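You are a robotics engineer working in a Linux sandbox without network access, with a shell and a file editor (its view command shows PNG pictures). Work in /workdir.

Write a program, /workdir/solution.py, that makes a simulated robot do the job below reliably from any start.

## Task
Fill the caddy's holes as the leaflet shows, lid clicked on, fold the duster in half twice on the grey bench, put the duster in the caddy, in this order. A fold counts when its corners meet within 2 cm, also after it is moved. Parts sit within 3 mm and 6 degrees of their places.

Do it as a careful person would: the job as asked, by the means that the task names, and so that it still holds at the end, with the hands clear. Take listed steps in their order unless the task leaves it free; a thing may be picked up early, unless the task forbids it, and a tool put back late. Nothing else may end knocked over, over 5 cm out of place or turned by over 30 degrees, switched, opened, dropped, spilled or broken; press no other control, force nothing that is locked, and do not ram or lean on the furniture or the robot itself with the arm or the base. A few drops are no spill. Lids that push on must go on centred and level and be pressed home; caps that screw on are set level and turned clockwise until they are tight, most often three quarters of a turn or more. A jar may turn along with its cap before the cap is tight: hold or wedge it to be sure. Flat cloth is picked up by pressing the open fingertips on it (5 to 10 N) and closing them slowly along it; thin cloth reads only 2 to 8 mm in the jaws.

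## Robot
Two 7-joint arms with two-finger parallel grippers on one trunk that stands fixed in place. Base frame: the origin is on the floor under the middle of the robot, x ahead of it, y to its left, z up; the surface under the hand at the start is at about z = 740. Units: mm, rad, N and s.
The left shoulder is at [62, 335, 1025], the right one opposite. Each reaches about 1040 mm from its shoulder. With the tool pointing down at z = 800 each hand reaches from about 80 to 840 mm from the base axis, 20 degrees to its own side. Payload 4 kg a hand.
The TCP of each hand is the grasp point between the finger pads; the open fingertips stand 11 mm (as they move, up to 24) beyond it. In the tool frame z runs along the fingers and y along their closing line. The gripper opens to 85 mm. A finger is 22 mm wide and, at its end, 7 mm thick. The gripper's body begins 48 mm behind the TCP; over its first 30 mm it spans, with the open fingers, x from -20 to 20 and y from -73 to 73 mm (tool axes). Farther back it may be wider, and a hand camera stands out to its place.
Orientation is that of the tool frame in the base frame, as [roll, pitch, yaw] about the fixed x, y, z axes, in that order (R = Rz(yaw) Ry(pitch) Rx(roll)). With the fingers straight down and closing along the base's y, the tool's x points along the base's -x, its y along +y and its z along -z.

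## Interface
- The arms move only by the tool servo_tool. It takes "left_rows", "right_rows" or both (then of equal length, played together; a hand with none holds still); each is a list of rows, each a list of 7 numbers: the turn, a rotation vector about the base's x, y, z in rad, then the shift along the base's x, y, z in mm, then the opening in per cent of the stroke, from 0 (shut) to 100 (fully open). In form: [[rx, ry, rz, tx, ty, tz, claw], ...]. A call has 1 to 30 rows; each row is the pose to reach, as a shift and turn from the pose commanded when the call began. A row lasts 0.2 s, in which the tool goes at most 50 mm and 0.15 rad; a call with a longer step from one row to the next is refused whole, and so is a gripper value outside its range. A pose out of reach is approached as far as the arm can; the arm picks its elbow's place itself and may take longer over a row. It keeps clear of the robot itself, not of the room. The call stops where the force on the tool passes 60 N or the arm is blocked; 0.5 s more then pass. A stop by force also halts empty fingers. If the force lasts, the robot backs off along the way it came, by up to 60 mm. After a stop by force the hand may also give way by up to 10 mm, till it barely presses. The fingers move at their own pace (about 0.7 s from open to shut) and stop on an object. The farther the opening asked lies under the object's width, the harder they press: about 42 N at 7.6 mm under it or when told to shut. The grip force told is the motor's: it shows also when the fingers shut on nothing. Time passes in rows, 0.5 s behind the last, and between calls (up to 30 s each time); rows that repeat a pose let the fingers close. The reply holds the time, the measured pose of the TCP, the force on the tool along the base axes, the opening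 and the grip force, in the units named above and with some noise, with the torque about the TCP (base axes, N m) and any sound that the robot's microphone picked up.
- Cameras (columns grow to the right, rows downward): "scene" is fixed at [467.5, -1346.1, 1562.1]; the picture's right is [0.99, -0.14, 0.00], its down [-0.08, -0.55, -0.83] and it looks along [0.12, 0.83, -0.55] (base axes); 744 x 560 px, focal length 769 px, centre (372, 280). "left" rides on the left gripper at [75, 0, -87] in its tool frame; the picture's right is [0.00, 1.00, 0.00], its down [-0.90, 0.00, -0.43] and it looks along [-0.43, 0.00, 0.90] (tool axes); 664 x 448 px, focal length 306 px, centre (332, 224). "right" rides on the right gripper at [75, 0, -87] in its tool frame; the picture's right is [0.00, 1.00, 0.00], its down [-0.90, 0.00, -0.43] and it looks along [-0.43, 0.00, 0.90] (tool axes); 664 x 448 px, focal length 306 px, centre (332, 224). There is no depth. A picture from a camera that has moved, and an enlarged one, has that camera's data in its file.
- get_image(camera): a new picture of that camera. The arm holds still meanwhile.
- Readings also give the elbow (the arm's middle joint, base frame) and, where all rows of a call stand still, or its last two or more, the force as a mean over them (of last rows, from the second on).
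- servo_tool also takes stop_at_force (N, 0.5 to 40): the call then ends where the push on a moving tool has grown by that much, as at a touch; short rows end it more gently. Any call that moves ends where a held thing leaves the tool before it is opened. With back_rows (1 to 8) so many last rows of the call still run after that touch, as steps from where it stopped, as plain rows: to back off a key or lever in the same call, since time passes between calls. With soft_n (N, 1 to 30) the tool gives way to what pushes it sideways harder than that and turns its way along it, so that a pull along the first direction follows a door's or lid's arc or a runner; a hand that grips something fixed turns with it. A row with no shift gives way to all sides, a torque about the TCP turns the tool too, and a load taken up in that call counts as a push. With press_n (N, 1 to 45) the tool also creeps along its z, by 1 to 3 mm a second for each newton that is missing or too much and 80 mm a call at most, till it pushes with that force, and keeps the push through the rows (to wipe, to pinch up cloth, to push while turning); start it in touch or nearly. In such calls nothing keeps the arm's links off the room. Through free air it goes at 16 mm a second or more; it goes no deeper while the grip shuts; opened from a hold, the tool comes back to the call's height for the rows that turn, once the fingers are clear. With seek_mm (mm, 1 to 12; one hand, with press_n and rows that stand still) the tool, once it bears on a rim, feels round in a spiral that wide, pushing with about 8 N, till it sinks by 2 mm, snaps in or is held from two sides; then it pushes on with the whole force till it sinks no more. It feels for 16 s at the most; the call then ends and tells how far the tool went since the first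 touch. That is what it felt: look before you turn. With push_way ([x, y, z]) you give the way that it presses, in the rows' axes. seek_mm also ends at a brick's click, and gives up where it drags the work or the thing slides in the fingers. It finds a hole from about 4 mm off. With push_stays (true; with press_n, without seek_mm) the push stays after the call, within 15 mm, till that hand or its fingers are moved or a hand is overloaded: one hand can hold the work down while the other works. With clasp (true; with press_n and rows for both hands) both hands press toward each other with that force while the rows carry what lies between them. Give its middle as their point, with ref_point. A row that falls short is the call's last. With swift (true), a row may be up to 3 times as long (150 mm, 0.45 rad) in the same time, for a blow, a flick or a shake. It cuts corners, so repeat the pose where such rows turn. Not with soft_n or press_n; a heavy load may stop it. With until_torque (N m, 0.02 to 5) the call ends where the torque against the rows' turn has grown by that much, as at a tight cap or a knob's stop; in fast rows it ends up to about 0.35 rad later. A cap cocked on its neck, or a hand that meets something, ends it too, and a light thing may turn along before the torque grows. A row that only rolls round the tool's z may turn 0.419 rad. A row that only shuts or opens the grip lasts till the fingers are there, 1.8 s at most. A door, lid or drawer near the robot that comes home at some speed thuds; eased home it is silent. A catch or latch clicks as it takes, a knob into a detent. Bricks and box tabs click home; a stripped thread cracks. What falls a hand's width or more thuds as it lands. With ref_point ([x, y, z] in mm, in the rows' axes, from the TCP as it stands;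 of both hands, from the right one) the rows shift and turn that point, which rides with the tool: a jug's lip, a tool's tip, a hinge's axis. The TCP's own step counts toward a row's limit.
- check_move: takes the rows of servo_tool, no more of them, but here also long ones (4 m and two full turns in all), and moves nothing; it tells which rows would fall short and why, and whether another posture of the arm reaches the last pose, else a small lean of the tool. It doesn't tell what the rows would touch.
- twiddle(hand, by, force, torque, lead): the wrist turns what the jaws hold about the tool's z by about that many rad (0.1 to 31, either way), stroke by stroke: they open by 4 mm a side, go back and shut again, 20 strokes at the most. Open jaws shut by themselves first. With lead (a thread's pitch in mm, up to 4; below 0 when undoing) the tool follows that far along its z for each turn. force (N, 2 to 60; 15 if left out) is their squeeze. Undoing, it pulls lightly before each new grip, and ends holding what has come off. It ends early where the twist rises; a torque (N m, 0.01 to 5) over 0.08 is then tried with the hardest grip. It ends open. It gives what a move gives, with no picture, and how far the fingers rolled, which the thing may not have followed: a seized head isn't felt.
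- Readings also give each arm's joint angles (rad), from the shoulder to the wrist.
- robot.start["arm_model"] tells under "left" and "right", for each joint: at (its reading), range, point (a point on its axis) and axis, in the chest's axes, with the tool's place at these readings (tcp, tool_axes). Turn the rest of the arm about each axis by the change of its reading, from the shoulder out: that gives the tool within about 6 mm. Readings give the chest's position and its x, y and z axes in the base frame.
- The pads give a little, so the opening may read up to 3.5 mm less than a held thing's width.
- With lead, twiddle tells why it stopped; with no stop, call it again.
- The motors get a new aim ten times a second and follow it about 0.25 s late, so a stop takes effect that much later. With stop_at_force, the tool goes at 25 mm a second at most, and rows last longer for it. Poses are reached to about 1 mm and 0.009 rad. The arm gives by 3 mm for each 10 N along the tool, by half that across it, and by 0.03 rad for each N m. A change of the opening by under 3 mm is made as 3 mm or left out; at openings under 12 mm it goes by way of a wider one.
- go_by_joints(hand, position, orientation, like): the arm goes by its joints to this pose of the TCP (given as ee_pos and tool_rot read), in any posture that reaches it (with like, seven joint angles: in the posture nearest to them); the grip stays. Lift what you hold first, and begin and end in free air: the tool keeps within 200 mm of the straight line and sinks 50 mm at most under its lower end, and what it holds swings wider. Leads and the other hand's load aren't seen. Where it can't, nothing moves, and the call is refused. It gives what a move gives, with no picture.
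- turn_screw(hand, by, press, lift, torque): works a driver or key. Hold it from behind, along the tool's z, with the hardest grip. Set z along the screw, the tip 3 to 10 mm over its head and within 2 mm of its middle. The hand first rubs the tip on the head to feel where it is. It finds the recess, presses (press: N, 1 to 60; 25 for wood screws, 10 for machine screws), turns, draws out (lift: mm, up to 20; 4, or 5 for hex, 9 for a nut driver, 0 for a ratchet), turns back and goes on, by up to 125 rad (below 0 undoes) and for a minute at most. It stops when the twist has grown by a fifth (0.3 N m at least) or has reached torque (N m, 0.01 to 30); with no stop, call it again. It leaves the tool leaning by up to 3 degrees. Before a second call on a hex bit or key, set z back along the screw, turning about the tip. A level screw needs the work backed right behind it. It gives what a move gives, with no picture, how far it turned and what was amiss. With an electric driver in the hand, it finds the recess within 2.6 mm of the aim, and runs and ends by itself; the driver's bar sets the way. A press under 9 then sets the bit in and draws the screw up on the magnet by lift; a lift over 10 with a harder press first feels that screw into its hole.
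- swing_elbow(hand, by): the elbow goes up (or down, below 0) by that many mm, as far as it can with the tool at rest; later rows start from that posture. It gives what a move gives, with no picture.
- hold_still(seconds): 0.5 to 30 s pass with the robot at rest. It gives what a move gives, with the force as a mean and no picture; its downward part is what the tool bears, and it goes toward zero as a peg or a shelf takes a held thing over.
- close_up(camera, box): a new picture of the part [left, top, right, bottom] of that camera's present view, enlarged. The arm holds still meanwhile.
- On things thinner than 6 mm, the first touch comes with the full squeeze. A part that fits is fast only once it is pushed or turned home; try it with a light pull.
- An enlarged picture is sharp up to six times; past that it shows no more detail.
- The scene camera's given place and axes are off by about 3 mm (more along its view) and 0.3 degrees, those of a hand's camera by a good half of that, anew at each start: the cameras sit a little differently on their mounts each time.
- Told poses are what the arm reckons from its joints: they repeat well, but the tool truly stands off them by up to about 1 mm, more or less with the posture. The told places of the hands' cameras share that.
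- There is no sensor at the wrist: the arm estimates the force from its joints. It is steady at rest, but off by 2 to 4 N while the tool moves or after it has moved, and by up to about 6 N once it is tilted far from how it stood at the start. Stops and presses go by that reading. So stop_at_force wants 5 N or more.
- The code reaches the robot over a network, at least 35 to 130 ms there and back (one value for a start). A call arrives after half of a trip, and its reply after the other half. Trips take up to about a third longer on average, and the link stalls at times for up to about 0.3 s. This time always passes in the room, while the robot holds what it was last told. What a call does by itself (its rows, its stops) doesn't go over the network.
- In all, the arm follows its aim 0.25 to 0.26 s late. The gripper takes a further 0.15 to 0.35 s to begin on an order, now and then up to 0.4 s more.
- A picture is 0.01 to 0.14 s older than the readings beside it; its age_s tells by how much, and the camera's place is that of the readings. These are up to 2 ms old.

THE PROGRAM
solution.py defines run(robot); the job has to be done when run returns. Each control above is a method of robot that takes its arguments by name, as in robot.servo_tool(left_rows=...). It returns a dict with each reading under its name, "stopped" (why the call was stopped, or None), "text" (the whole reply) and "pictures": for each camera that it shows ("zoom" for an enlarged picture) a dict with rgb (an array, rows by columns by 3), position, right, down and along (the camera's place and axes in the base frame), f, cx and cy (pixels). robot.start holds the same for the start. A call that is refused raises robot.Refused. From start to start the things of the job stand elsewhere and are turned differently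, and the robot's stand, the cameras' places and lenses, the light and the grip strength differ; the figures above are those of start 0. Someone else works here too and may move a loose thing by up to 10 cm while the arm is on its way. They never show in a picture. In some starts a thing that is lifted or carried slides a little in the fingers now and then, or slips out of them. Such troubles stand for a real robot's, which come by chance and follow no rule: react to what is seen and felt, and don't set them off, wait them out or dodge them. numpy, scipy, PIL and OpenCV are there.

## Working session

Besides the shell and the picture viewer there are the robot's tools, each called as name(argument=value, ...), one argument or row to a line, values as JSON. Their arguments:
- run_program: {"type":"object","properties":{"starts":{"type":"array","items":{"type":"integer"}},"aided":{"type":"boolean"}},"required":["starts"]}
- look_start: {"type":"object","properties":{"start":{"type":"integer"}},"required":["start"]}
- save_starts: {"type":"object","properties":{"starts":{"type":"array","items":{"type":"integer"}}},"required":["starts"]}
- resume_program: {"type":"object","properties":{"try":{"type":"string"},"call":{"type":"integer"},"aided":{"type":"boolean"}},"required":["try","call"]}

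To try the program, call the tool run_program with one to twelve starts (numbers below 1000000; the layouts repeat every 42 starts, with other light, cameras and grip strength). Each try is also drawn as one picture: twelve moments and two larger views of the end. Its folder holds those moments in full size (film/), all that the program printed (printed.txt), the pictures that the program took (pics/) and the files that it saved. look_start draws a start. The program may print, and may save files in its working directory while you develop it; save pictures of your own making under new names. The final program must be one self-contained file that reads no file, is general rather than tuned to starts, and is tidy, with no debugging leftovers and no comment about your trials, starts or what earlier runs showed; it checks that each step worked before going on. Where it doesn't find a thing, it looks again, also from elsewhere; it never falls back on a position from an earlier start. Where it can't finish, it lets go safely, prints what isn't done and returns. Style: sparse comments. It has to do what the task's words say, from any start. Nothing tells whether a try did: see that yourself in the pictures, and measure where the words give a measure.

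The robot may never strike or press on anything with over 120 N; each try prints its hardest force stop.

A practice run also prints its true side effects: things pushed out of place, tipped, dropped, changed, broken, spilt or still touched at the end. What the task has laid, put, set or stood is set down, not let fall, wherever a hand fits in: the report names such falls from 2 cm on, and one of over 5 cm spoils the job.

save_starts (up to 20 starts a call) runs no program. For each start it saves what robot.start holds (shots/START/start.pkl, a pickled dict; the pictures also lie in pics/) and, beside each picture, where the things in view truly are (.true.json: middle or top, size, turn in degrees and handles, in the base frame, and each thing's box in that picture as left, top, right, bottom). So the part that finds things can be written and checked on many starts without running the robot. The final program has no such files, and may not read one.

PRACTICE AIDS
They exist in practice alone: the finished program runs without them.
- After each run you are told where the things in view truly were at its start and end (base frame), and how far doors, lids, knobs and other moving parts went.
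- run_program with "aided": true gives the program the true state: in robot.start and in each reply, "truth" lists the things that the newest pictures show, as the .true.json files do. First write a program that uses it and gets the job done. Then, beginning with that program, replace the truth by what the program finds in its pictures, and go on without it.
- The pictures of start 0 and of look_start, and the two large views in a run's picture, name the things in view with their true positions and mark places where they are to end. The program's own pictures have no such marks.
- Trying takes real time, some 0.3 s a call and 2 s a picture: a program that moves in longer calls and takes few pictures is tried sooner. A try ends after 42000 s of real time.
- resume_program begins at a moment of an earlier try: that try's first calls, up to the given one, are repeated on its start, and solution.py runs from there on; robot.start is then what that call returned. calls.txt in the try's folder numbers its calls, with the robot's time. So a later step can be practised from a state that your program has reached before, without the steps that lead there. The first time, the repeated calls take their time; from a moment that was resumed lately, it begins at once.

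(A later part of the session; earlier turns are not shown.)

```bash
cd /workdir && cat src/a_motion.py src/b_vision.py
```

```text
import collections
import contextlib
import copy
import itertools
import math

import cv2
import numpy as np
from scipy import ndimage, optimize
from scipy.spatial.transform import Rotation

HANDS = ("left", "right")
OTHER = {"left": "right", "right": "left"}
SIDE = {"left": 1.0, "right": -1.0}
SHOULDER = {"left": np.array([60.0, 330.0, 1025.0]), "right": np.array([60.0, -330.0, 1025.0])}
UPPER_ARM, FOREARM, WRIST_TO_TCP = 421.0, 314.5, 309.5
WRIST_REACH = 712.0
MAST_ROOM = 95.0
STROKE = 85.0
CAMERA_AT = np.array([75.0, 0.0, -87.3])
CAMERA_AXES = np.array([[0.0, 1.0, 0.0], [-0.9022, 0.0, -0.4313], [-0.4313, 0.0, 0.9022]]).T
BENCH_Z = 740.0
UP = np.array([0.0, 0.0, 1.0])


class Failed(Exception):
    """A step that did not work."""


def unit(v):
    v = np.asarray(v, float)
    return v / max(norm(v), 1e-9)


def norm(v):
    return math.hypot(*v)


def wrap(a, period=2 * math.pi):
    return (a + period / 2) % period - period / 2


def at(xy, z):
    return np.array([xy[0], xy[1], z], float)


def way(angle):
    return np.array([math.cos(angle), math.sin(angle)])


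def bearing(v):
    return math.atan2(v[1], v[0])


def across(v):
    return np.array([-v[1], v[0]])


def turn(vector):
    return Rotation.from_rotvec(vector).as_matrix()


def tool_axes(heading, pitch=0.0):
    """Fingers down with the camera towards heading; pitch swings the fingertips that way."""
    c, s, cp, sp = math.cos(heading), math.sin(heading), math.cos(pitch), math.sin(pitch)
    return np.array([[c * cp, s, c * sp], [s * cp, -c, s * sp], [sp, 0.0, -cp]])


def leaning(heading, lean):
    """Like tool_axes, with the fingertips swung along the level vector lean by its length."""
    return turn([lean[1], -lean[0], 0.0]) @ tool_axes(heading)


def split_axes(axes):
    """The heading and the lean of a tool orientation."""
    z = axes[:, 2]
    lean = unit(z[:2]) * math.atan2(norm(z[:2]), -z[2])
    return math.atan2(axes[1, 0] + axes[0, 1], axes[0, 0] - axes[1, 1]), lean


def wrist_of(hand, pos, axes):
    return np.asarray(pos) - WRIST_TO_TCP * axes[:, 2] - SHOULDER[hand]


def wrist_roll(hand, pos, axes, joints=None):
    """How far the camera is turned from pointing away from the shoulder."""
    spin, bend, roll = (plain_posture(hand, pos, axes) if joints is None else joints)[4:]
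    rough = -SIDE[hand] * (roll + spin * max(math.cos(bend), 0))
    return rough + wrap(split_axes(axes)[0] - bearing(wrist_of(hand, pos, axes)) - rough)


def hinge(index, angle):
    """The turn of one joint: even joints roll about the link, odd ones bend it."""
    c, s = math.cos(angle), math.sin(angle)
    return np.array([[c, 0, s], [0, 1, 0], [-s, 0, c]] if index % 2 else [[c, -s, 0], [s, c, 0], [0, 0, 1]])


def senses(hand):
    return np.array([-SIDE[hand], 1, SIDE[hand], 1, SIDE[hand], 1, SIDE[hand]])


def chain(hand, joints):
    """The places and axes of an arm's joints, and the pose of its tool."""
    frame, point, points, axes = np.eye(3), SHOULDER[hand], [], []
    for index, (sense, length) in enumerate(zip(senses(hand), (0, 0, UPPER_ARM, 0, FOREARM, 0, WRIST_TO_TCP))):
        points.append(point)
        axes.append(sense * frame[:, 2 - index % 2])
        frame = frame @ hinge(index, sense * joints[index])
        point = point + length * frame[:, 2]
    return np.array(points), np.array(axes), point, frame * [-1, -1, 1]


def rehearse(hand, joints, poses):
    """The postures that an arm takes on its way through these closely spaced poses."""
    postures = []
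    for pos, axes in poses:
        for _ in range(2):
            points, hinges, tcp, tool = chain(hand, joints)
            jacobian = np.r_[np.cross(hinges, tcp - points).T / 1000, hinges.T]
            error = np.r_[(pos - tcp) / 1000, np.cross(tool.T, axes.T).sum(0) / 2]
            joints = joints + jacobian.T @ np.linalg.solve(jacobian @ jacobian.T + 1e-4 * np.eye(6), error)
        postures.append(joints)
    return postures


def ball_joint(frame):
    """The roll, bend and roll that make up a turn."""
    return bearing(frame[:, 2]), math.acos(max(-1, min(1, frame[2, 2]))), math.atan2(frame[2, 1], -frame[2, 0])


def plain_posture(hand, pos, axes, swivel=0.0):
    """The joint angles for a pose with the elbow straight up, or swung outward by swivel."""
    wrist = wrist_of(hand, pos, axes)
    span, rise = norm(wrist), math.atan2(wrist[2], norm(wrist[:2]))
    lift, dip = (math.acos(max(-1, min(1, (a * a + span * span - b * b) / (2 * a * span))))
                 for a, b in ((UPPER_ARM, FOREARM), (FOREARM, UPPER_ARM)))
    shoulder = bearing(wrist), math.pi / 2 - rise - lift, 0
    upper = hinge(0, shoulder[0]) @ hinge(1, shoulder[1])
    if swivel:
        upper = turn(-SIDE[hand] * swivel * unit(wrist)) @ upper
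        shoulder = ball_joint(upper)
    return senses(hand) * [*shoulder, lift + dip, *ball_joint((upper @ hinge(1, lift + dip)).T @ axes * [-1, -1, 1])]


def backhand_posture(hand, pos, axes, swivel):
    """Like plain_posture, with the wrist bent the other way."""
    return wrap(plain_posture(hand, pos, axes, swivel) * [1, 1, 1, 1, 1, -1, 1] + [0, 0, 0, 0, math.pi, 0, math.pi])


def joint_strain(joints):
    """Zero for an easy posture, one or more near the end of a joint's range or with a joint stretched straight."""
    swing, shoulder, twist, elbow, spin, bend, roll = joints
    return max(0.0, 1 + max((0.51 - elbow) / 0.53, (elbow - 2.42) / 0.17, (0.2 - bend) / 0.25, (bend - 1.96) / 0.2,
                            (abs(roll) - 2.6) / 0.7, (max(abs(spin), abs(twist), abs(swing) + 0.6) - 2.5) / 0.8))


def strain(hand, pos, axes):
    wrist, joints = wrist_of(hand, pos, axes), plain_posture(hand, pos, axes)
    return max(joint_strain(joints), 1 + (norm(wrist) - WRIST_REACH) / 70, 1 + (170 - norm(wrist[:2])) / 60,
               1 + (0.06 - joints[1]) / 0.15, 1 + (MAST_ROOM - norm((wrist + SHOULDER[hand])[:2])) / 60)


def fingertip(width):
    """How far the fingertips stand beyond the TCP at this opening."""
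    return math.sqrt(57.15 ** 2 - (width / 2 - 4.9) ** 2) - 32.4


def eased(count):
    t = np.arange(1, count + 1) / count
    return 0.5 * t + 0.25 * (1 - np.cos(math.pi * t))


class Rig:
    """The robot's arms and cameras, in absolute poses and millimetres of opening."""

    def __init__(self, robot):
        self.robot = robot
        self.state = dict(robot.start)
        self.claw = {hand: STROKE for hand in HANDS}
        self.mount = {hand: np.zeros(3) for hand in HANDS}
        self.cast = {}
        self.lens = {}
        self.sounds = ""

    def call(self, name, **arguments):
        reply = getattr(self.robot, name)(**arguments)
        self.state.update(reply)
        self.sounds += str(reply.get("heard", ""))
        return reply

    def pos(self, hand):
        return np.array(self.state[hand + "_ee_pos"], float)

    def axes(self, hand):
        return Rotation.from_euler("xyz", self.state[hand + "_tool_rot"]).as_matrix()

    def width(self, hand):
        return self.state[hand + "_width"]

    def force(self, hand):
        return np.array(self.state[hand + "_ft_force"], float)

    def joints(self, hand):
        return np.array(self.state[hand + "_joint angles"], float)

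    def roll(self, hand):
        return wrist_roll(hand, self.pos(hand), self.axes(hand), self.joints(hand))

    def play(self, tracks, **options):
        """Runs lists of (position, axes, opening), one for each hand, at five a second."""
        count = len(next(iter(tracks.values())))
        origin = {hand: (self.pos(hand), self.axes(hand)) for hand in tracks}
        for first in range(0, count, 30):
            rows = {}
            for hand, track in tracks.items():
                pos, axes = origin[hand]
                part = track[first:first + 30]
                rows[hand + "_rows"] = [
                    [*map(float, Rotation.from_matrix(r @ axes.T).as_rotvec()), *map(float, p - pos),
                     float(np.clip(100 * w / STROKE, 0, 100))] for p, r, w in part]
                origin[hand] = part[-1][:2]
                self.claw[hand] = part[-1][2]
            reply = self.call("servo_tool", **rows, **options)
            if reply["stopped"]:
                break
        return reply

    def leg(self, hand, start, goal, roll):
        """The straight way between two poses that keeps the wrist in range, and its length in rows."""
        heading, lean = split_axes(start[1])
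        goal_heading, goal_lean = split_axes(goal[1])
        swing = wrap(bearing(wrist_of(hand, *goal)) - bearing(wrist_of(hand, *start)))
        rough = wrist_roll(hand, *goal) - roll + swing
        spin = wrap(goal_heading - heading)
        if abs(spin) > 0.15:
            spin = rough + wrap(spin - rough)

        def pose(t):
            return start[0] + t * (goal[0] - start[0]), leaning(heading + t * spin, lean + t * (goal_lean - lean))
        return pose, norm(goal[0] - start[0]), abs(spin) + norm(goal_lean - lean)

    def legs(self, hand, goals):
        start, roll = (self.pos(hand), self.axes(hand)), self.roll(hand)
        for pos, axes in goals:
            goal = start[0] if pos is None else np.asarray(pos, float), start[1] if axes is None else axes
            yield self.leg(hand, start, goal, roll)
            start, roll = goal, wrist_roll(hand, *goal) if axes is not None else roll

    def poses_along(self, hand, goals):
        return [pose(t) for pose, length, angle in self.legs(hand, goals)
                for t in np.linspace(0, 1, 2 + int(length / 20 + angle / 0.2))]

    def follow(self, routes, claws=None, speed=185.0, **options):
        """Takes the hands together through their lists of (position, axes); None keeps what a hand has."""
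        tracks = {hand: [] for hand in routes}
        claws = {**self.claw, **{hand: w for hand, w in (claws or {}).items() if w is not None}}
        for legs in zip(*(self.legs(hand, goals) for hand, goals in routes.items())):
            count = max(math.ceil(max(length / (0.2 * speed), angle / 0.112, 1)) for _, length, angle in legs)
            for hand, (pose, _, _) in zip(routes, legs):
                tracks[hand] += [(*pose(t), claws[hand]) for t in eased(count)]
        return self.play(tracks, **options)

    def move(self, hand, pos=None, axes=None, claw=None, **options):
        return self.follow({hand: [(pos, axes)]}, {hand: claw}, **options)

    def shift(self, hand, by, **options):
        return self.move(hand, self.pos(hand) + by, **options)

    def jaws(self, openings, rows=1, **options):
        """Takes the jaws of each hand to an opening, evenly over so many rows."""
        tracks = {hand: [(self.pos(hand), self.axes(hand), w)
                         for w in np.linspace(self.claw[hand], goal, rows + 1)[1:]]
                  for hand, goal in openings.items()}
        return self.play({hand: track + track[-1:] * 2 for hand, track in tracks.items()}, **options)

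    def look(self, camera, box=None):
        if box is None:
            picture = self.call("get_image", camera=camera)["pictures"][camera]
        else:
            picture = self.call("close_up", camera=camera, box=[int(b) for b in box])["pictures"]["zoom"]
        return self.view_of(camera, picture)

    def peer(self, hand, point, radius):
        """An enlarged picture from a hand of what lies round a point."""
        local = CAMERA_AXES.T @ (self.axes(hand).T @ (point - self.pos(hand)) - CAMERA_AT)
        lens = self.lens[hand]
        half = np.minimum(lens.size / lens.size[1] * max(radius * lens.f / local[2], 40), lens.size / 2)
        middle = np.clip(lens.f * local[:2] / local[2] + lens.centre, half, lens.size - half)
        return self.look(hand, [*(middle - half), *(middle + half)])

    def unwind(self, hand, pos, axes, posture=None):
        """Goes to a pose by the joints, into a posture or else with the elbow up."""
        posture = plain_posture(hand, pos, axes) if posture is None else posture
        self.call("go_by_joints", hand=hand, position=[float(p) for p in pos], like=posture.tolist(),
                  orientation=[float(a) for a in Rotation.from_matrix(axes).as_euler("xyz")])

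    def is_at(self, hand, pos, axes, within=6.0):
        return norm(self.pos(hand) - pos) < within and Rotation.from_matrix(self.axes(hand) @ axes.T).magnitude() < 0.05

    def view_of(self, camera, picture):
        view = View(picture, self.cast.get(camera))
        if camera in HANDS:
            view.ride(self.pos(camera), self.axes(camera), self.width(camera), self.mount[camera])
            self.lens.setdefault(camera, view)
        return view
class View:
    """A picture with its camera. Its tones are log red/green, blue/green and brightness against the bench."""

    def __init__(self, picture, cast=None):
        self.rgb = np.ascontiguousarray(picture["rgb"], np.uint8)
        self.origin = np.array(picture["position"], float)
        self.frame = np.array([picture["right"], picture["down"], picture["along"]], float).T
        self.f = float(picture["f"])
        self.centre = np.array([picture["cx"], picture["cy"]], float) - 0.5
        self.size = np.array(self.rgb.shape[1::-1])
        self.open = np.ones(self.rgb.shape[:2], np.float32)
        self.log = np.log(self.rgb.astype(np.float32) + 8)
        self.tensors = {}
        self.balance(cast)

    def balance(self, cast, bench=None):
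        red, green, blue = cv2.split(cv2.GaussianBlur(self.log, (0, 0), 0.8))
        tones = np.dstack([red - green, blue - green, green])
        low, high = bench or ((400, -600), (800, 500))
        pixels = np.dstack(np.meshgrid(np.arange(0, self.size[0], 6), np.arange(0, self.size[1], 6)))
        ground = self.on_level(pixels, BENCH_Z)[..., :2]
        some = tones[::6, ::6]
        grey = np.all(np.abs(some[..., :2] - (0 if cast is None else cast)) < (0.14 if cast is None else 0.06), -1)
        grey &= some[..., 2] > 4.2
        chosen = grey & np.all((ground > low) & (ground < high), -1)
        if chosen.sum() < 100:
            chosen = grey if grey.sum() >= 100 else np.ones_like(grey)
        usual = np.median(some[chosen], 0)
        self.cast = usual[:2] if cast is None else cast
        self.tones = tones - np.float32([*self.cast, usual[2]])

    def ride(self, pos, axes, width, offset):
        """Corrects the place of a hand's camera and blanks out its own fingers."""
        self.origin = self.origin + axes @ offset
        half, tip = width / 2, fingertip(width)
        boxes = [((-12, 12), (half - 1, half + 10), (tip - 40, tip + 1)),
                 ((-12, 12), (half, half + 16), (tip - 45, tip - 6)),
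                 ((-19, 19), (half + 2, half + 36), (tip - 62, tip - 37)),
                 ((-20, 20), (0, 75), (-70, -47))]
        for box, side in itertools.product(boxes, (1, -1)):
            self.blank(pos + (lattice(*box) * [1, side, 1]) @ axes.T)

    def blank(self, points):
        """Leaves out the part of the picture that a convex thing with these points covers."""
< truncated lines 350-385 >
...urn self.origin + rays * (z - self.origin[2]) / np.minimum(rays[..., 2:], -1e-3)

    def scale(self, point):
        """Pixels to a millimetre at this point."""
        return self.f / max((np.asarray(point) - self.origin) @ self.frame[:, 2], 30.0)

    def shows(self, points):
        return sample(self.open, self.project(points)) > 0.9

    def tensor(self, blur):
        step = max(0, round(2 * math.log2(max(blur, 0.1) / 0.8)))
        if step not in self.tensors:
            blur = 0.8 * 2 ** (step / 2)
            fine = max(0.7, blur / 2)
            smooth = cv2.GaussianBlur(self.log, (0, 0), fine)
            gx, gy = (cv2.Sobel(smooth, cv2.CV_32F, i, 1 - i, scale=0.125) for i in (1, 0))
            products = np.dstack([(a * b).mean(2) for a, b in ((gx, gx), (gx, gy), (gy, gy))])
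            self.tensors[step] = cv2.GaussianBlur(products, (0, 0), blur) * 9 * math.hypot(fine, 0.8) * blur
        return self.tensors[step]


def sample(image, pixels):
    flat = np.clip(np.reshape(pixels, (-1, 2)), -9, 9999).astype(np.float32)
    padded = np.resize(flat, (-(-len(flat) // 500), 500, 2))
    values = cv2.remap(image, padded, None, cv2.INTER_LINEAR).reshape(-1, *image.shape[2:])
    return values[:len(flat)].reshape(np.shape(pixels)[:-1] + image.shape[2:])


TONES = {
    "red": ((0.55, -0.35, -1.5), (1.0, 0.05, 0.0)),
    "white": ((-0.04, -0.07, 0.3), (0.05, 0.04, 1.5)),
    "pale": ((-0.03, -0.14, 0.0), (0.06, 0.03, 1.5)),
    "cream": ((-0.02, -0.25, 0.25), (0.1, -0.04, 1.5)),
    "blue": ((-1.2, 0.15, -1.5), (-0.1, 0.9, 0.1)),
    "bristle": ((0.05, -0.24, -1.4), (0.16, -0.07, 0.0)),
    "brass": ((0.1, -0.9, -1.2), (0.3, -0.4, 0.4)),
    "handle": ((0.19, -0.4, -1.5), (0.5, -0.1, -0.1)),
    "steel": ((-0.03, -0.13, -0.4), (0.06, 0.04, 1.5)),
    "tray": ((0.08, -0.33, -0.3), (0.19, -0.19, 0.7)),
    "block": ((0.14, -0.26, -0.7), (0.42, -0.03, 0.1)),
    "bench": ((-0.04, -0.03, -0.5), (0.02, 0.08, 0.25)),
}


def likeness(tones, low, high):
    outside = np.maximum(np.maximum(low - tones, tones - high), 0) / np.float32([0.04, 0.04, 0.15])
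    return np.exp(-0.5 * (outside ** 2).sum(-1))


class Shape:
    """The edges and coloured spots of a thing, in a frame at the middle of its foot."""

    def __init__(self, profile=()):
        self.profile = np.array(profile, float)
        self.edges = np.zeros((0, 4, 3))
        self.spots = np.zeros((0, 4, 3))

    def edge(self, points, tangents, face, other_face):
        rows = np.stack(np.broadcast_arrays(points, tangents, face, other_face), 1)
        self.edges = np.concatenate([self.edges, rows])
        return self

    def line(self, a, b, count, face=UP, other_face=UP):
        a, b = np.array(a, float), np.array(b, float)
        return self.edge(a + np.outer((np.arange(count) + 0.5) / count, b - a), unit(b - a), face, other_face)

    def frame(self, middle, half, z, count):
        corners = [at(np.add(middle, np.multiply(half, s)), z) for s in ((1, 1), (-1, 1), (-1, -1), (1, -1))]
        for k in range(4):
            self.line(corners[k - 1], corners[k], count)
        return self

    def ring(self, radius, z, count, end=0, middle=(0, 0)):
        """A circle on the side of a round thing, or at its upper (1) or lower (-1) end."""
        out = np.array([at(way(a), 0) for a in (np.arange(count) + 0.5) * 2 * math.pi / count])
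        return self.edge(at(middle, z) + radius * out, np.cross(UP, out), out, end * UP if end else out)

    def spot(self, tone, points, facing=UP):
        rows = np.stack(np.broadcast_arrays(np.atleast_2d(points), unit(facing), *TONES[tone]), 1)
        self.spots = np.concatenate([self.spots, rows])
        return self

    def facing(self, view, origins, axes):
        """The camera's place in the thing's frame; a round thing is spun to face it."""
        eye = np.einsum("nij,ni->nj", axes, view.origin - origins)
        if not len(self.profile):
            return eye, axes
        spun = axes @ turn(np.outer(np.arctan2(eye[:, 1], eye[:, 0]), UP))
        return np.stack([np.hypot(eye[:, 0], eye[:, 1]), 0 * eye[:, 0], eye[:, 2]], 1), spun

    def covered(self, points, eye):
        """Whether the top of a round thing hides these points."""
        if not len(self.profile):
            return np.zeros(points.shape[:2], bool)
        radius, top = self.profile[-1]
        sight = eye[:, None] - points
        share = (top - points[..., 2]) / np.maximum(sight[..., 2], 1e-3)
        crossing = points[..., :2] + share[..., None] * sight[..., :2]
        return (points[..., 2] < top - 12) & ((crossing ** 2).sum(-1) < (radius - 0.3) ** 2)

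    def outline(self, view, origins, axes, every=1):
        eye, axes = self.facing(view, origins, axes)
        points, tangents, face, other_face = self.edges[::every].transpose(1, 0, 2)
        seen = np.maximum(eye @ face.T - (points * face).sum(1), eye @ other_face.T - (points * other_face).sum(1)) > 0
        points, tangents = (np.broadcast_to(a, (len(eye),) + a.shape) for a in (points, tangents))
        if len(self.profile) and self.profile[-1, 1] > 20:
            z = np.repeat(np.arange(4, self.profile[-1, 1] - 2, 6 * every), 2)
            radius = np.interp(z, self.profile[:, 1], self.profile[:, 0])
            angle = np.arccos(np.minimum(radius / np.maximum(eye[:, :1], 1e-3), 1)) * np.resize([1, -1], len(z))
            sides = np.stack(np.broadcast_arrays(radius * np.cos(angle), radius * np.sin(angle), z), -1)
            points = np.concatenate([points, sides], 1)
            tangents = np.concatenate([tangents, np.broadcast_to(UP, sides.shape)], 1)
            seen = np.concatenate([seen, eye[:, :1] > radius + 0.1 * np.abs(eye[:, 2:])], 1)
        back = axes.transpose(0, 2, 1)
        return origins[:, None] + points @ back, tangents @ back, seen & ~self.covered(points, eye)

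    def edge_votes(self, view, origins, axes, blur, every=1):
        points, tangents, seen = self.outline(view, origins, axes, every)
        pixels = view.project(points)
        dx, dy = np.moveaxis(view.project(points + tangents) - pixels, -1, 0)
        xx, xy, yy = np.moveaxis(sample(view.tensor(blur * view.scale(origins.mean(0))), pixels), -1, 0)
        crosswise = np.maximum(xx * dy * dy - 2 * xy * dx * dy + yy * dx * dx, 0) / (dx * dx + dy * dy + 1e-9)
        strength = np.maximum(np.sqrt(crosswise) - np.sqrt(np.maximum(xx + yy - crosswise, 0)), 0)
        weight = seen * sample(view.open, pixels)
        return (weight * strength / (strength + 0.15)).mean(1), weight.mean(1)

    def tone_votes(self, view, origins, axes):
        eye, axes = self.facing(view, origins, axes)
        points, facing, low, high = self.spots.transpose(1, 0, 2)
        seen = eye @ facing.T - (points * facing).sum(1) > 0.2 * np.linalg.norm(eye, axis=1, keepdims=True)
        points = np.broadcast_to(points, (len(eye),) + points.shape)
        pixels = view.project(origins[:, None] + points @ axes.transpose(0, 2, 1))
        weight = (seen & ~self.covered(points, eye)) * sample(view.open, pixels)
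        return (weight * likeness(sample(view.tones, pixels), low, high)).mean(1), weight.mean(1)

    def tone_score(self, views, origins, axes):
        votes, weight = np.sum([self.tone_votes(view, origins, axes) for view in views], 0)
        return votes / np.maximum(weight, 0.25)

    def edge_score(self, views, origins, axes, blur, every=1):
        votes, weight = np.sum([self.edge_votes(view, origins, axes, blur, every) for view in views], 0)
        return votes / np.maximum(weight, 0.2)

    def score(self, views, origins, axes, blur, every=1):
        return self.edge_score(views, origins, axes, blur, every) * (0.2 + 0.8 * self.tone_score(views, origins, axes))


def standing(z=BENCH_Z, rest=np.eye(3), pivot=(0, 0, 0)):
    """Makes rows of x, y and yaw into poses of a thing with its pivot at height z, a number or a function of rows."""
    def poses(rows):
        axes = turn(np.outer(rows[:, 2], UP)) @ rest
        heights = z(rows) if callable(z) else np.full(len(rows), z)
        return np.c_[rows[:, :2], heights] - axes @ np.asarray(pivot, float), axes
    return poses


def lattice(*ranges):
    return np.stack(np.meshgrid(*ranges, indexing="ij"), -1).reshape(-1, len(ranges)).astype(float)


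def refine(shape, views, poses, row, units, coarse, fine=0.5):
    """Climbs to the best pose near row, in steps and with a blur that shrink from coarse to fine."""
    near = [0, -0.5, 0.5, -1, 1, -1.7, 1.7][:{1: 7, 2: 7, 3: 5}.get(np.count_nonzero(units), 3)]
    moves = lattice(*[np.array(near) * u if u else [0] for u in units])
    row, step = np.array(row, float), float(coarse)
    for _ in range(60):
        judge = shape.score if step > 2.5 else shape.edge_score
        index = int(np.argmax(judge(views, *poses(row + 1.5 * step * moves), max(step, fine))))
        row = row + 1.5 * step * moves[index]
        if index == 0:
            step /= 2
            if step < fine / 10:
                break
    return row, float(shape.score(views, *poses(row[None]), fine)[0])


def search(shape, views, poses, rows, units, coarse, fine=0.5, tries=3):
    """The best pose among and between these rows, and its score."""
    def in_chunks(function, some):
        return np.concatenate([function(*poses(c)) for c in np.array_split(some, len(some) // 4000 + 1)])

    tones = in_chunks(lambda *pose: shape.tone_score(views, *pose), rows)
    rows = rows[tones >= 0.7 * tones.max() - 0.05] if tones.max() > 0.15 else rows[:1]
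    if len(rows) > 1500:
        rows = rows[np.argsort(-in_chunks(lambda *pose: shape.score(views, *pose, coarse, 4), rows))[:1500]]
    scores = in_chunks(lambda *pose: shape.score(views, *pose, coarse), rows)
    found = []
    while len(rows) and len(found) < tries:
        row = rows[np.argmax(scores)]
        found.append(refine(shape, views, poses, row, units, coarse, fine))
        apart = np.linalg.norm(rows[:, :2] - row[:2], axis=1) > 4 * coarse
        rows, scores = rows[apart], scores[apart]
    return max(found, key=lambda pair: pair[1])


PAD_BIAS = np.array([-0.1, 0.0, -0.2])
FRONT = (1, 0, 0)
BENCH_HALF = np.array([360.0, 620.0])
BLOCK_TOP, CADDY_FLOOR, TRAY_TOP = BENCH_Z + 22, BENCH_Z + 6, BENCH_Z + 34
TRAY_MIDDLE = np.array([0.0, 42.0])
HOLES = {"can": np.array([-74.0, -113.0]), "stick": np.array([-8.0, -113.0]),
         "bar": np.array([43.0, -113.0]), "brush": np.array([90.0, -113.0])}


def bar_shape():
    shape = Shape().spot("red", [(x, y, 62) for x in (-7, 7) for y in (-7, 7)])
    for k in range(4):
        out, side = at(way(k * math.pi / 2), 0), at(way((k + 1) * math.pi / 2), 0)
        shape.line(11.7 * out - 10 * side + 61.7 * UP, 11.7 * out + 10 * side + 61.7 * UP, 5, out, UP)
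        shape.line(11.7 * out - 10 * side + 0.3 * UP, 11.7 * out + 10 * side + 0.3 * UP, 4, out, -UP)
        shape.line(11.7 * (out + side), 11.7 * (out + side) + 62 * UP, 7, out, side)
        shape.spot("red", [12 * out + z * UP for z in (8, 30, 52)], out)
    return shape


def block_shape(holes=tuple(HOLES)):
    shape = Shape().spot("block", [(x, y, 22) for x in (-106, -36, 18, 68, 106) for y in (-145, -95)])
    shape.line((-113, -155, 22), (113, -155, 22), 16)
    for x in (-113, 113):
        shape.line((x, -155, 22), (x, -78, 22), 7)
    for name, radius, count in (("can", 27, 28), ("stick", 14, 20), ("brush", 9, 20)):
        if name in holes:
            shape.ring(radius, 22, count, 1, HOLES[name])
    return shape.frame(HOLES["bar"], (13, 13), 22, 6) if "bar" in holes else shape


def caddy_shape():
    shape = block_shape().frame(TRAY_MIDDLE, (113, 113), 34, 12).frame(TRAY_MIDDLE, (105, 105), 34, 8)
    return shape.spot("tray", [(x, 42 + y, 6) for x in (-75, 0, 75) for y in (-75, 0, 75)])


def leaflet_point(x, rise):
    return np.array([x, -96 + 153 * rise, 5 + 259 * rise])


def leaflet_shape():
    shape, face = Shape(), unit([0, -259, 153])
    corners = [leaflet_point(*c) for c in ((-210, 0), (210, 0), (210, 1), (-210, 1))]
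    for k in range(4):
        shape.line(corners[k - 1], corners[k], 14, face, face)
    return shape.spot("white", [leaflet_point(x, r) for x in (-195, -100, 0, 100, 195) for r in (0.05, 0.45, 0.93)], face)


def bench_shape():
    x, y = BENCH_HALF
    shape = Shape().line((-x, -y, 0), (-x, y, 0), 50).line((-x, y, 0), (x / 2, y, 0), 25)
    shape.line((-x, -y, 0), (x / 2, -y, 0), 25)
    return shape.spot("bench", [(u, v, 0) for u in (15 - x, 120 - x, 0) for v in np.linspace(15 - y, y - 15, 7)])


SHAPES = {
    "can": Shape([(26, 0), (26, 33), (25.2, 34), (25.2, 42)]).ring(25, 42, 40, 1).ring(26, 0.5, 16, -1)
    .spot("cream", [(-8, 0, 38), (10, 0, 38), (0, 14, 38), (0, -14, 38)])
    .spot("blue", [(26, 0, 15), (26, 0, 28), (22.5, 13, 22), (22.5, -13, 22), (26, 0, 5)], FRONT)
    .spot("steel", [(25, 0, 38)], FRONT),
    "lid": Shape([(27, 0), (26.5, 11)]).ring(26, 10.3, 40, 1).ring(27, 1, 40, -1)
    .spot("steel", [(0, 0, 11), (18, 0, 11), (-18, 0, 11), (0, 18, 11), (0, -18, 11)]),
    "stick": Shape([(13, 0), (13, 56)]).ring(12.6, 55.5, 28, 1).ring(12.8, 0.5, 16, -1)
    .spot("white", [(6, 0, 56), (-6, 6, 56), (-6, -6, 56)]).spot("pale", [(13, 0, z) for z in (18, 32, 46)], FRONT),
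    "bar": bar_shape(),
    "brush": Shape([(8, 0), (8, 18), (10, 32), (10, 46), (8, 51), (8, 58), (12.2, 80)]).ring(12.1, 80, 28, 1)
    .ring(7.3, 0.6, 14, -1).ring(8.3, 50, 12).spot("bristle", [(5, 0, 80), (-4, 4, 80), (-4, -4, 80)])
    .spot("handle", [(9, 0, 26), (10, 0, 40)], FRONT).spot("brass", [(8, y, 54) for y in (-3, 0, 3)], FRONT)
    .spot("bristle", [(9.5, 0, 66), (11, 0, 74)], FRONT),
}
PARTS = tuple(SHAPES)


def pad_shape(width):
    """The outline of the finger pads in the tool frame, as the hand's own camera sees it."""
    shape, tip = Shape(), fingertip(width)
    for y in (width / 2, -width / 2):
        out = math.copysign(1, y)
        shape.line((10, y + 1.5 * out, tip - 2.7), (10, y + 6 * out, tip - 2.7), 12, FRONT, FRONT)
        shape.line((11, y + 6.3 * out, tip - 14), (11, y + 6.3 * out, tip - 6), 8, FRONT, FRONT)
        shape.line((-11, y, tip - 30), (-11, y, tip - 7), 12, FRONT, FRONT)
        shape.line((-5, y, tip), (5, y, tip), 12, FRONT, FRONT)
    return shape


def mount_offset(views, width):
    """Where a hand's camera truly sits against its told place, from the sight of its fingers."""
    shape, shift = pad_shape(width), np.zeros(3)
    views = [copy.copy(view) for view in views]
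    for view in views:
        view.open = np.ones_like(view.open)
    for step, reach in ((1.0, 6), (0.3, 4), (0.08, 4)):
        shifts = shift + step * lattice(*[np.arange(-reach, reach + 1)] * 3)
        votes = 0
        for view in views:
            axes = view.frame @ CAMERA_AXES.T
            origins = view.origin - (CAMERA_AT + shifts) @ axes.T
            votes += shape.edge_votes(view, origins, np.broadcast_to(axes, (len(shifts), 3, 3)), max(0.6 * step, 0.25))[0]
        shift = shifts[np.argmax(votes)]
    return shift - PAD_BIAS
```

```bash
cd /workdir && sed -n 40,85p src/b_vision.py; cat src/c_world.py
```

```text
        for box, side in itertools.product(boxes, (1, -1)):
            self.blank(pos + (lattice(*box) * [1, side, 1]) @ axes.T)

    def blank(self, points):
        """Leaves out the part of the picture that a convex thing with these points covers."""
        pixels = np.clip(self.project(points), -5000, 5000).astype(np.int32)
        self.open = cv2.fillConvexPoly(self.open.copy(), cv2.convexHull(pixels), 0.0)

    def without(self, things, heap=()):
        """This view with these things left out, and the yellow that reaches these places on the bench."""
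        view = copy.copy(self)
        if len(heap):
            labels = cv2.connectedComponents(cv2.dilate(self.yellow().astype(np.uint8), np.ones((3, 3))))[1]
            pixels = self.project(np.c_[heap, np.full(len(heap), BENCH_Z + 14)])
            columns, rows = pixels[np.all((pixels > 0) & (pixels < self.size - 1), 1)].astype(int).T
            view.open = self.open * ~(np.isin(labels, labels[rows, columns]) & (labels > 0))
        for points in things:
            if np.all((points - self.origin) @ self.frame[:, 2] > 5):
                view.blank(points)
        return view

    def yellow(self):
        """Where the picture shows the duster."""
        red, blue, light = cv2.split(self.tones)
        sure = (blue < -0.6) & (red < 0.4) & (light > -0.9) & (self.open > 0)
        likely = (blue < -0.33 - 0.3 * np.maximum(red - 0.1, 0)) & (red < 0.42)
        count, labels = cv2.connectedComponents(likely.astype(np.uint8), connectivity=4)
        votes = np.bincount(labels[sure], minlength=count)
        return likely & (votes > max(30, 0.03 * votes.max()))[labels]

    def project(self, points):
        local = (np.asarray(points) - self.origin) @ self.frame
        return self.f * local[..., :2] / np.maximum(local[..., 2:], 1e-3) + self.centre

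    def rays(self, pixels):
        flat = (np.asarray(pixels, float) - self.centre) / self.f
        return np.concatenate([flat, np.ones_like(flat[..., :1])], -1) @ self.frame.T

    def on_level(self, pixels, z):
        rays = self.rays(pixels)
        return self.origin + rays * (z - self.origin[2]) / np.minimum(rays[..., 2:], -1e-3)

    def scale(self, point):
        """Pixels to a millimetre at this point."""
        return self.f / max((np.asarray(point) - self.origin) @ self.frame[:, 2], 30.0)

SIZES = {"can": (26.0, 42.0), "lid": (27.0, 11.0), "stick": (13.0, 56.0), "bar": (16.0, 62.0), "brush": (12.0, 83.0)}
# For each part: its width in the jaws, the height on it that is gripped, and how far the fingertips pass that.
GRIPS = {"can": (52.0, 30.0, 8.5), "lid": (53.5, 6.5, 4.2), "stick": (26.0, 40.0, 14.0),
         "bar": (24.0, 43.0, 15.0), "brush": (20.0, 39.0, 14.0)}
PARK = {hand: (np.array([385.0, 510.0 * SIDE[hand], 950.0]), tool_axes(0.0)) for hand in HANDS}


def hand_balls(width):
    """Balls (x, y, z, radius) that fill a hand, in its tool frame; the first sixteen are the pads."""
    half, tip = width / 2, fingertip(width)
    finger = [(x, half + 3, tip - z, 5) for x in (-6, 6) for z in (5, 14, 23, 32)]
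    links = [(0, half + 7, tip - 26, 9), (0, 46, -78, 21), (0, 15, -68, 20), (55, 28, -148, 24)]
    links += [ball for x in (-6, 6) for ball in ((x, half + 18, tip - 50, 14), (x, half / 2 + 36, -56, 15))]
    body = [(80, 0, -97, 23), (-42, 0, -95, 24), (0, 0, -310, 56)] + [(0, 0, -z, 43) for z in range(118, 300, 32)]
    mirrored = [[(x, y * side, z, r) for x, y, z, r in balls for side in (1, -1)] for balls in (finger, links)]
    return np.array(mirrored[0] + mirrored[1] + body, float)


def placed(balls, pos, axes):
    return np.c_[pos + balls[:, :3] @ axes.T, balls[:, 3]]


def forearm_balls(hand, joints):
    points = chain(hand, joints)[0]
    return np.c_[np.linspace(points[5], points[3], 6), np.linspace(55, 70, 6)]


def box_distance(*overhangs):
    overhangs = np.stack(np.broadcast_arrays(*overhangs))
    return np.linalg.norm(np.maximum(overhangs, 0), axis=0) + np.minimum(overhangs.max(0), 0)


def into(frame, points):
    """The two level coordinates of points in a frame given as x, y and yaw."""
    off = np.asarray(points)[..., :2] - frame[:2]
    return off @ way(frame[2]), off @ across(way(frame[2]))


def out_of(frame, points):
    points = np.array(points, float)
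    points[..., :2] = frame[:2] + points[..., :2] @ np.array([way(frame[2]), across(way(frame[2]))])
    return points


def part_hull(name, origin, axes, margin=2.0):
    radius, height = SIZES[name]
    return origin + np.array([at((radius + margin) * way(a), z) for a in np.arange(0, 6.28, 0.4)
                              for z in (-margin, height + margin)]) @ axes.T


def part_balls(name, origin, axes):
    radius, height = SIZES[name]
    if name in ("can", "lid"):
        balls = [(*(radius - 5) * way(a), z, 5) for a in np.arange(0, 6.28, 0.785) for z in (5, height - 5)]
    else:
        balls = [(0, 0, z, radius) for z in np.linspace(radius, height - radius, 4)]
    return placed(np.array(balls, float), origin, axes)


def is_lying(axes):
    return abs(axes[2, 2]) < 0.5


def resting(name, ground, lying):
    """Makes rows of x, y and yaw into poses of a part that stands, or lies with its top towards yaw."""
    width, height, _ = GRIPS[name]
    if lying:
        return standing(lambda rows: ground(rows) + width / 2, turn([0, math.pi / 2, 0]), height * UP)
    return standing(ground)


def pose_of(poses, row):
    origins, axes = poses(np.array([row], float))
    return origins[0], axes[0]


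def row_of(name, origin, axes):
    return at(origin + GRIPS[name][1] * axes[:, 2], bearing(axes[:, 2 if is_lying(axes) else 0]))


class Workplace:
    """What stands where, and how the hands get about among it."""

    def __init__(self, rig):
        self.rig = rig
        self.bench = self.caddy = self.leaflet = None
        self.parts = {}
        self.heap = np.zeros((0, 2))

    def bench_margin(self, points):
        u, v = into(self.bench, points)
        return np.minimum(BENCH_HALF[0] - np.abs(u), BENCH_HALF[1] - np.abs(v))

    def ground(self, points):
        """The height that a thing at these places rests on."""
        u, v = into(self.caddy, points)
        return np.where((np.abs(u) < 113) & (np.abs(v) < 155), np.where(v < -71, BLOCK_TOP, CADDY_FLOOR), BENCH_Z)

    def caddy_distance(self, points):
        u, v = into(self.caddy, points)
        tray = np.maximum(np.abs(u), np.abs(v - TRAY_MIDDLE[1]))
        return np.minimum(box_distance(np.abs(u) - 113, np.abs(v + 113) - 42, points[..., 2] - BLOCK_TOP),
                          box_distance(np.abs(tray - 109) - 4, points[..., 2] - TRAY_TOP))

    def leaflet_distance(self, points):
        u, v = into(self.leaflet, points)
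        height = points[..., 2] - BENCH_Z
        return box_distance(np.abs(u) - 214, np.max([0.5 * height - 0.866 * (v + 104), height - 270, v - 100], 0))

    def room_on_bench(self, points):
        """How far these places on the bench are from its edges, the caddy and the leaflet."""
        u, v = into(self.caddy, points)
        p, q = into(self.leaflet, points)
        return np.min([self.bench_margin(points), box_distance(np.abs(u) - 113, np.abs(v) - 155),
                       box_distance(np.abs(p) - 214, np.maximum(-104 - q, q - 400))], 0)

    def arm_balls(self, hand):
        rig = self.rig
        return np.r_[placed(hand_balls(rig.width(hand)), rig.pos(hand), rig.axes(hand)), forearm_balls(hand, rig.joints(hand))]

    def clearance(self, balls, skip=(), others=None):
        """The least distance from these balls to anything but the bench, the duster and the skipped things."""
        points, radii = balls[:, :3], balls[:, 3]
        u, v = into(self.bench, points)
        distances = [self.leaflet_distance(points), BENCH_HALF[0] + 50 - u, BENCH_HALF[1] + 180 - v]
        if "caddy" not in skip and self.caddy is not None:
            distances.append(self.caddy_distance(points))
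        for name, (origin, axes) in self.parts.items():
            if name not in skip:
                radius, height = SIZES[name]
                x, y, z = ((points - origin) @ axes).T
                distances.append(box_distance(np.hypot(x, y) - radius, np.abs(z - height / 2) - height / 2))
        if others is not None:
            distances.append((np.linalg.norm(points[:, None] - others[:, :3], axis=2) - others[:, 3]).min(1) - 25)
        return float((np.min(distances, 0) - radii).min())

    def heap_distance(self, balls):
        if not len(self.heap):
            return 999.0
        level = np.linalg.norm(balls[:, None, :2] - self.heap, axis=2).min(1)
        return float((box_distance(level - 4, balls[:, 2] - BENCH_Z - 60) - balls[:, 3]).min())

    def route(self, hand, pos, axes, balls, loaded):
        """The fault and the waypoints of the best way to a pose; a load stays low, over the bench and beside the duster."""
        rig = self.rig
        start, others = rig.pos(hand), self.arm_balls(OTHER[hand])

        def room(pose):
            now = placed(balls, *pose)
            return min(self.clearance(now, others=others), self.heap_distance(now) + 10)

        def ease(joints):
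            return min(self.clearance(forearm_balls(hand, joints), others=others) - 10, 60 * (1.25 - joint_strain(joints)))

        def footing(pose):
            below = at(pose[0] + 20 * pose[1][:, 2], BENCH_Z)
            return min(self.bench_margin(below), self.heap_distance(np.array([[*below, 0]])))

        ends = (start, rig.axes(hand)), (pos, axes)
        wanted = min(12.0 if loaded else 18.0, min(map(room, ends)) - 1)
        sure, easy = min(40.0, min(map(footing, ends)) - 1), min(0.0, ease(rig.joints(hand)) - 3)
        halfway, half_turned = next(rig.legs(hand, [(pos, axes)]))[0](0.5)
        outward = unit((halfway - SHOULDER[hand])[:2])
        upright = tool_axes(split_axes(half_turned)[0])
        best = math.inf, None
        for height, (radius, turned) in itertools.product(
                (0, 860, 915, 970, 1050), ((0, None), (520, half_turned), (400, half_turned), (630, half_turned), (520, upright))):
            goals = [(at(start, height), None)] * bool(height > start[2] + 5)
            if radius:
                goals.append((at(SHOULDER[hand][:2] + radius * outward, max(height, halfway[2])), turned))
            goals += [(at(pos, height), axes)] * bool(height > pos[2] + 5) + [(pos, axes)]
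            poses = rig.poses_along(hand, goals)
            fault = max(0, wanted - min(map(room, poses)))
            if loaded:
                fault += max(0, sure - min(map(footing, poses))) / 20
            if fault < best[0] - 0.1:
                fault += max(0, easy - min(map(ease, rehearse(hand, rig.joints(hand), poses))))
            if fault < best[0] - 0.1:
                best = fault, goals
            if fault < 0.1:
                break
        return best

    def travel(self, hand, pos, axes, claw=None, load=None):
        """Brings a hand through free air to a pose; load is balls in its tool frame."""
        rig = self.rig
        loaded = load is not None
        balls = np.concatenate([hand_balls(max(rig.width(hand), claw or 0))] + [load] * loaded)
        if rig.is_at(hand, pos, axes, 1.0) and claw in (None, rig.claw[hand]):
            return
        for attempt in range(3):
            if attempt == 2 and not loaded:
                self.unwind(hand)
            self.straighten(hand, 40 if attempt == 0 else 2)
            fault, goals = self.route(hand, pos, axes, balls, loaded)
            if fault > 4:
                note("ROUTE fault", hand, attempt, float(fault), pos, rig.joints(hand))
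            if fault > (4, 8, 16)[attempt]:
                continue
            held = rig.width(hand)
            rig.follow({hand: goals}, {hand: claw}, 140 if loaded else 185)
            if loaded and rig.width(hand) < (held - 2.5 if held > 10 else 0.5):
                raise Failed("the load left the fingers")
            if rig.is_at(hand, pos, axes):
                return
        raise Failed(f"the {hand} hand did not reach its place")

    def straighten(self, hand, sag):
        """Brings an arm's elbow back up if it has sunk by more than sag."""
        rig = self.rig
        top = chain(hand, plain_posture(hand, rig.pos(hand), rig.axes(hand)))[0][3, 2]
        sunk = top - chain(hand, rig.joints(hand))[0][3, 2]
        if sunk > sag:
            with contextlib.suppress(rig.robot.Refused):
                rig.call("swing_elbow", hand=hand, by=float(sunk))

    def unwind(self, hand):
        """Lifts an empty hand well clear and brings its arm back into the plain posture."""
        rig = self.rig
        rig.shift(hand, max(0.0, 1030 - rig.pos(hand)[2]) * UP)
        with contextlib.suppress(rig.robot.Refused):
            rig.unwind(hand, np.array([460.0, 310.0 * SIDE[hand], 1060.0]), tool_axes(0.0))

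    def park(self, hand):
        if norm(self.rig.pos(hand) - PARK[hand][0]) > 10:
            self.travel(hand, *PARK[hand], claw=STROKE)

    def viewpoint(self, hand, point, height, unlike=()):
        """A pose from which a hand's camera looks down on a point, away from the given camera places."""
        outward = bearing(point - SHOULDER[hand])
        now = split_axes(self.rig.axes(hand))[0]
        others, balls = self.arm_balls(OTHER[hand]), hand_balls(STROKE)
        best = None
        for swing, pitch, scale in itertools.product(np.arange(-2.4, 2.5, 0.4), (-0.25, 0, 0.2, 0.45, 0.7), (1, 0.75)):
            axes = tool_axes(outward + swing, pitch)
            sight = axes @ CAMERA_AXES @ [0, -0.27, 1]
            camera = point + sight * scale * height / sight[2]
            pos = camera - axes @ CAMERA_AT
            effort = strain(hand, pos, axes)
            cost = effort + 20 * max(effort - 0.9, 0) + 4 * norm(sight[:2]) ** 2 + 3 * (1 - scale)
            cost += 0.2 * abs(wrap(outward + swing - now)) + sum(max(0, 3 - norm(camera - u) / 50) for u in unlike)
            if best is None or cost < best[0]:
                cost += max(0, 25 - self.clearance(placed(balls, pos, axes), others=others))
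            if best is None or cost < best[0]:
                best = cost, pos, axes
        return best[1:]

    def overlook(self, point, height=420.0, unlike=(), hand=None):
        point = at(point, BENCH_Z)
        hand = hand or ("left" if point[1] > 0 else "right")
        if abs(self.rig.pos(OTHER[hand])[1] - point[1]) < 330:
            self.park(OTHER[hand])
        self.travel(hand, *self.viewpoint(hand, point, height, unlike), claw=STROKE)
        return self.picture(hand)

    def picture(self, camera):
        view = self.rig.look(camera)
        view.balance(self.rig.cast.get(camera), self.bench_box())
        corners = lattice(*[(-0.9, 0.9)] * 3)
        balls = np.concatenate([self.arm_balls(hand) for hand in HANDS if hand != camera])
        return view.without([ball[:3] + ball[3] * corners for ball in balls])

    def bench_box(self):
        return self.bench[:2] - BENCH_HALF, self.bench[:2] + [60, BENCH_HALF[1]]

    def survey(self):
        """Finds the bench, the leaflet and the caddy, and returns views of the bench."""
        rig = self.rig
        first = [rig.view_of(camera, rig.robot.start["pictures"][camera]) for camera in HANDS]
        views = []
        for x, y in ((530, 330), (560, 170), (500, 450)):
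            rig.follow({hand: [(at((x, y * SIDE[hand]), 1075), tool_axes(0.0, 0.15))] for hand in HANDS})
            views += [rig.look(hand) for hand in HANDS]
            wide = first + views + [rig.look("scene")]
            if self.find_furniture(wide):
                break
        else:
            raise Failed("the bench and the leaflet were not found")
        for view in wide:
            view.balance(None, self.bench_box())
        for hand, view in zip(HANDS, views[-2:]):
            rig.cast[hand] = view.cast
            rig.mount[hand] = mount_offset([view, rig.peer(hand, rig.pos(hand), 45)], rig.width(hand))
        rig.cast["scene"] = wide[-1].cast
        views += [self.overlook(self.bench[:2] + [-170, y]) for y in (380, -40)]
        if not self.find_caddy(wide + views[-2:]):
            self.seek_caddy()
        self.find_heap(views)
        return views

    def find_furniture(self, views):
        rows = lattice(np.arange(450, 1000, 7), np.arange(-550, 550, 7), [0])
        self.bench, bench_score = search(bench_shape(), views, standing(), rows, (1, 1, 0.001), 5, 2)
        rows = lattice(np.arange(0, 320, 20), np.arange(-440, 440, 20), np.arange(-2.17, -0.9, 0.12)) + self.bench
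        self.leaflet, leaflet_score = search(leaflet_shape(), views, standing(), rows, (1, 1, 0.005), 10, 2)
        note("furniture", self.bench, bench_score, self.leaflet, leaflet_score)
        return bench_score > 0.25 and leaflet_score > 0.28

    def find_caddy(self, views):
        rows = lattice(np.arange(-270, 220, 16), np.arange(-540, 540, 16), np.arange(0, 6.28, 0.175)) + self.bench
        found, score = search(caddy_shape(), views, standing(), rows, (1, 1, 0.008), 8, 1.5)
        note("caddy", found, score)
        if score > 0.35:
            self.set_caddy(found)
        return score > 0.35

    def seek_caddy(self):
        places = [self.bench[:2] + [-120, y] for y in (-330, -100, 150, 400)]
        for place in places if self.caddy is None else [self.caddy[:2]] + places:
            if self.find_caddy([self.overlook(place)]):
                return
        raise Failed("the caddy was not found")

    def set_caddy(self, frame):
        """Takes the caddy's new place, with the parts that are in it."""
        for name, (origin, axes) in self.parts.items():
            u, v = into(self.caddy, origin)
            if abs(u) < 113 and abs(v) < 155:
                self.parts[name] = out_of(frame, [u, v, origin[2]]), turn((frame[2] - self.caddy[2]) * UP) @ axes
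        self.caddy = np.array(frame[:3])

    def find_heap(self, views):
        places = out_of(self.bench, lattice(np.arange(-380, 300, 6), np.arange(-640, 640, 6), [BENCH_Z + 14]))
        seen = sum(view.shows(places).astype(int) for view in views)
        yellow = sum(sample(view.yellow() * view.open, view.project(places)) for view in views)
        self.heap = places[(yellow > 0.6 * seen) & (seen > 0), :2]

    def hulls(self, but=None):
        """Points round the leaflet and round each known part."""
        board = [leaflet_point(x, rise) for x in (-218, 218) for rise in (-0.03, 1.02)] + [(218, 104, 0), (-218, 104, 0)]
        parts = [part_hull(name, *pose) for name, pose in self.parts.items() if name != but]
        return [out_of(self.leaflet, np.add(board, BENCH_Z * UP))] + parts

    def spot_part(self, name, views, places, lying=False):
        """The score and the pose of the best match of a part at or between these places."""
        yaws = np.arange(0, 6.28, 0.314) if lying else (0, 0.52, 1.05) if name == "bar" else (0,)
        rows = np.concatenate([np.c_[places[:, :2], np.full(len(places), yaw)] for yaw in yaws])
        poses, spin = resting(name, self.ground, lying), 0.04 if lying else 0.07 * (name == "bar")
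        row, score = search(SHAPES[name], [view.without(self.hulls(name), self.heap) for view in views], poses, rows, (1, 1, spin), 3, 1.2)
        note("spot", name, lying, row, score)
        return score, pose_of(poses, row)

    def find_parts(self, views):
        places = out_of(self.bench, lattice(np.arange(-345, 260, 4), np.arange(-605, 605, 4)))
        places = places[self.room_on_bench(places) > 5]
        views = [view.without([out_of(self.caddy, lattice((-115, 115), (-157, 157), (BENCH_Z, TRAY_TOP)))]) for view in views]
        for name in ("bar", "can", "stick", "lid", "brush"):
            score, pose = self.spot_part(name, views, places)
            if score > 0.33:
                self.parts[name] = pose

    def seek_part(self, name, near, empty):
        """Looks for a part, standing or lying, first near a place and then all over, but not at the empty spots."""
        middles = [self.bench[:2] + [x, y] for x in (-200, 20) for y in (0, 380, -380)]
        for middle in middles if near is None else [near[:2]] + middles:
            with contextlib.suppress(Failed):
                views = [self.overlook(middle, 360)]
                views.append(self.overlook(middle, 360, [views[0].origin]))
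                places = at(middle, BENCH_Z + 15) + lattice(np.arange(-220, 221, 4), np.arange(-240, 241, 4), [0])
                pixels = np.array([view.project(places) for view in views])
                inside = np.all((pixels > 35) & (pixels < views[0].size - 35), 2).any(0) & (self.bench_margin(places) > 8)
                for spot in empty:
                    inside &= np.linalg.norm(places[:, :2] - spot, axis=1) > 14
                rests = (False,) if name == "lid" else (False, True)
                score, pose = max((self.spot_part(name, views, places[inside], lying) for lying in rests), key=lambda match: match[0])
                if score > 0.33:
                    self.parts[name] = pose
                    return
        raise Failed(f"the {name} was not found")
```

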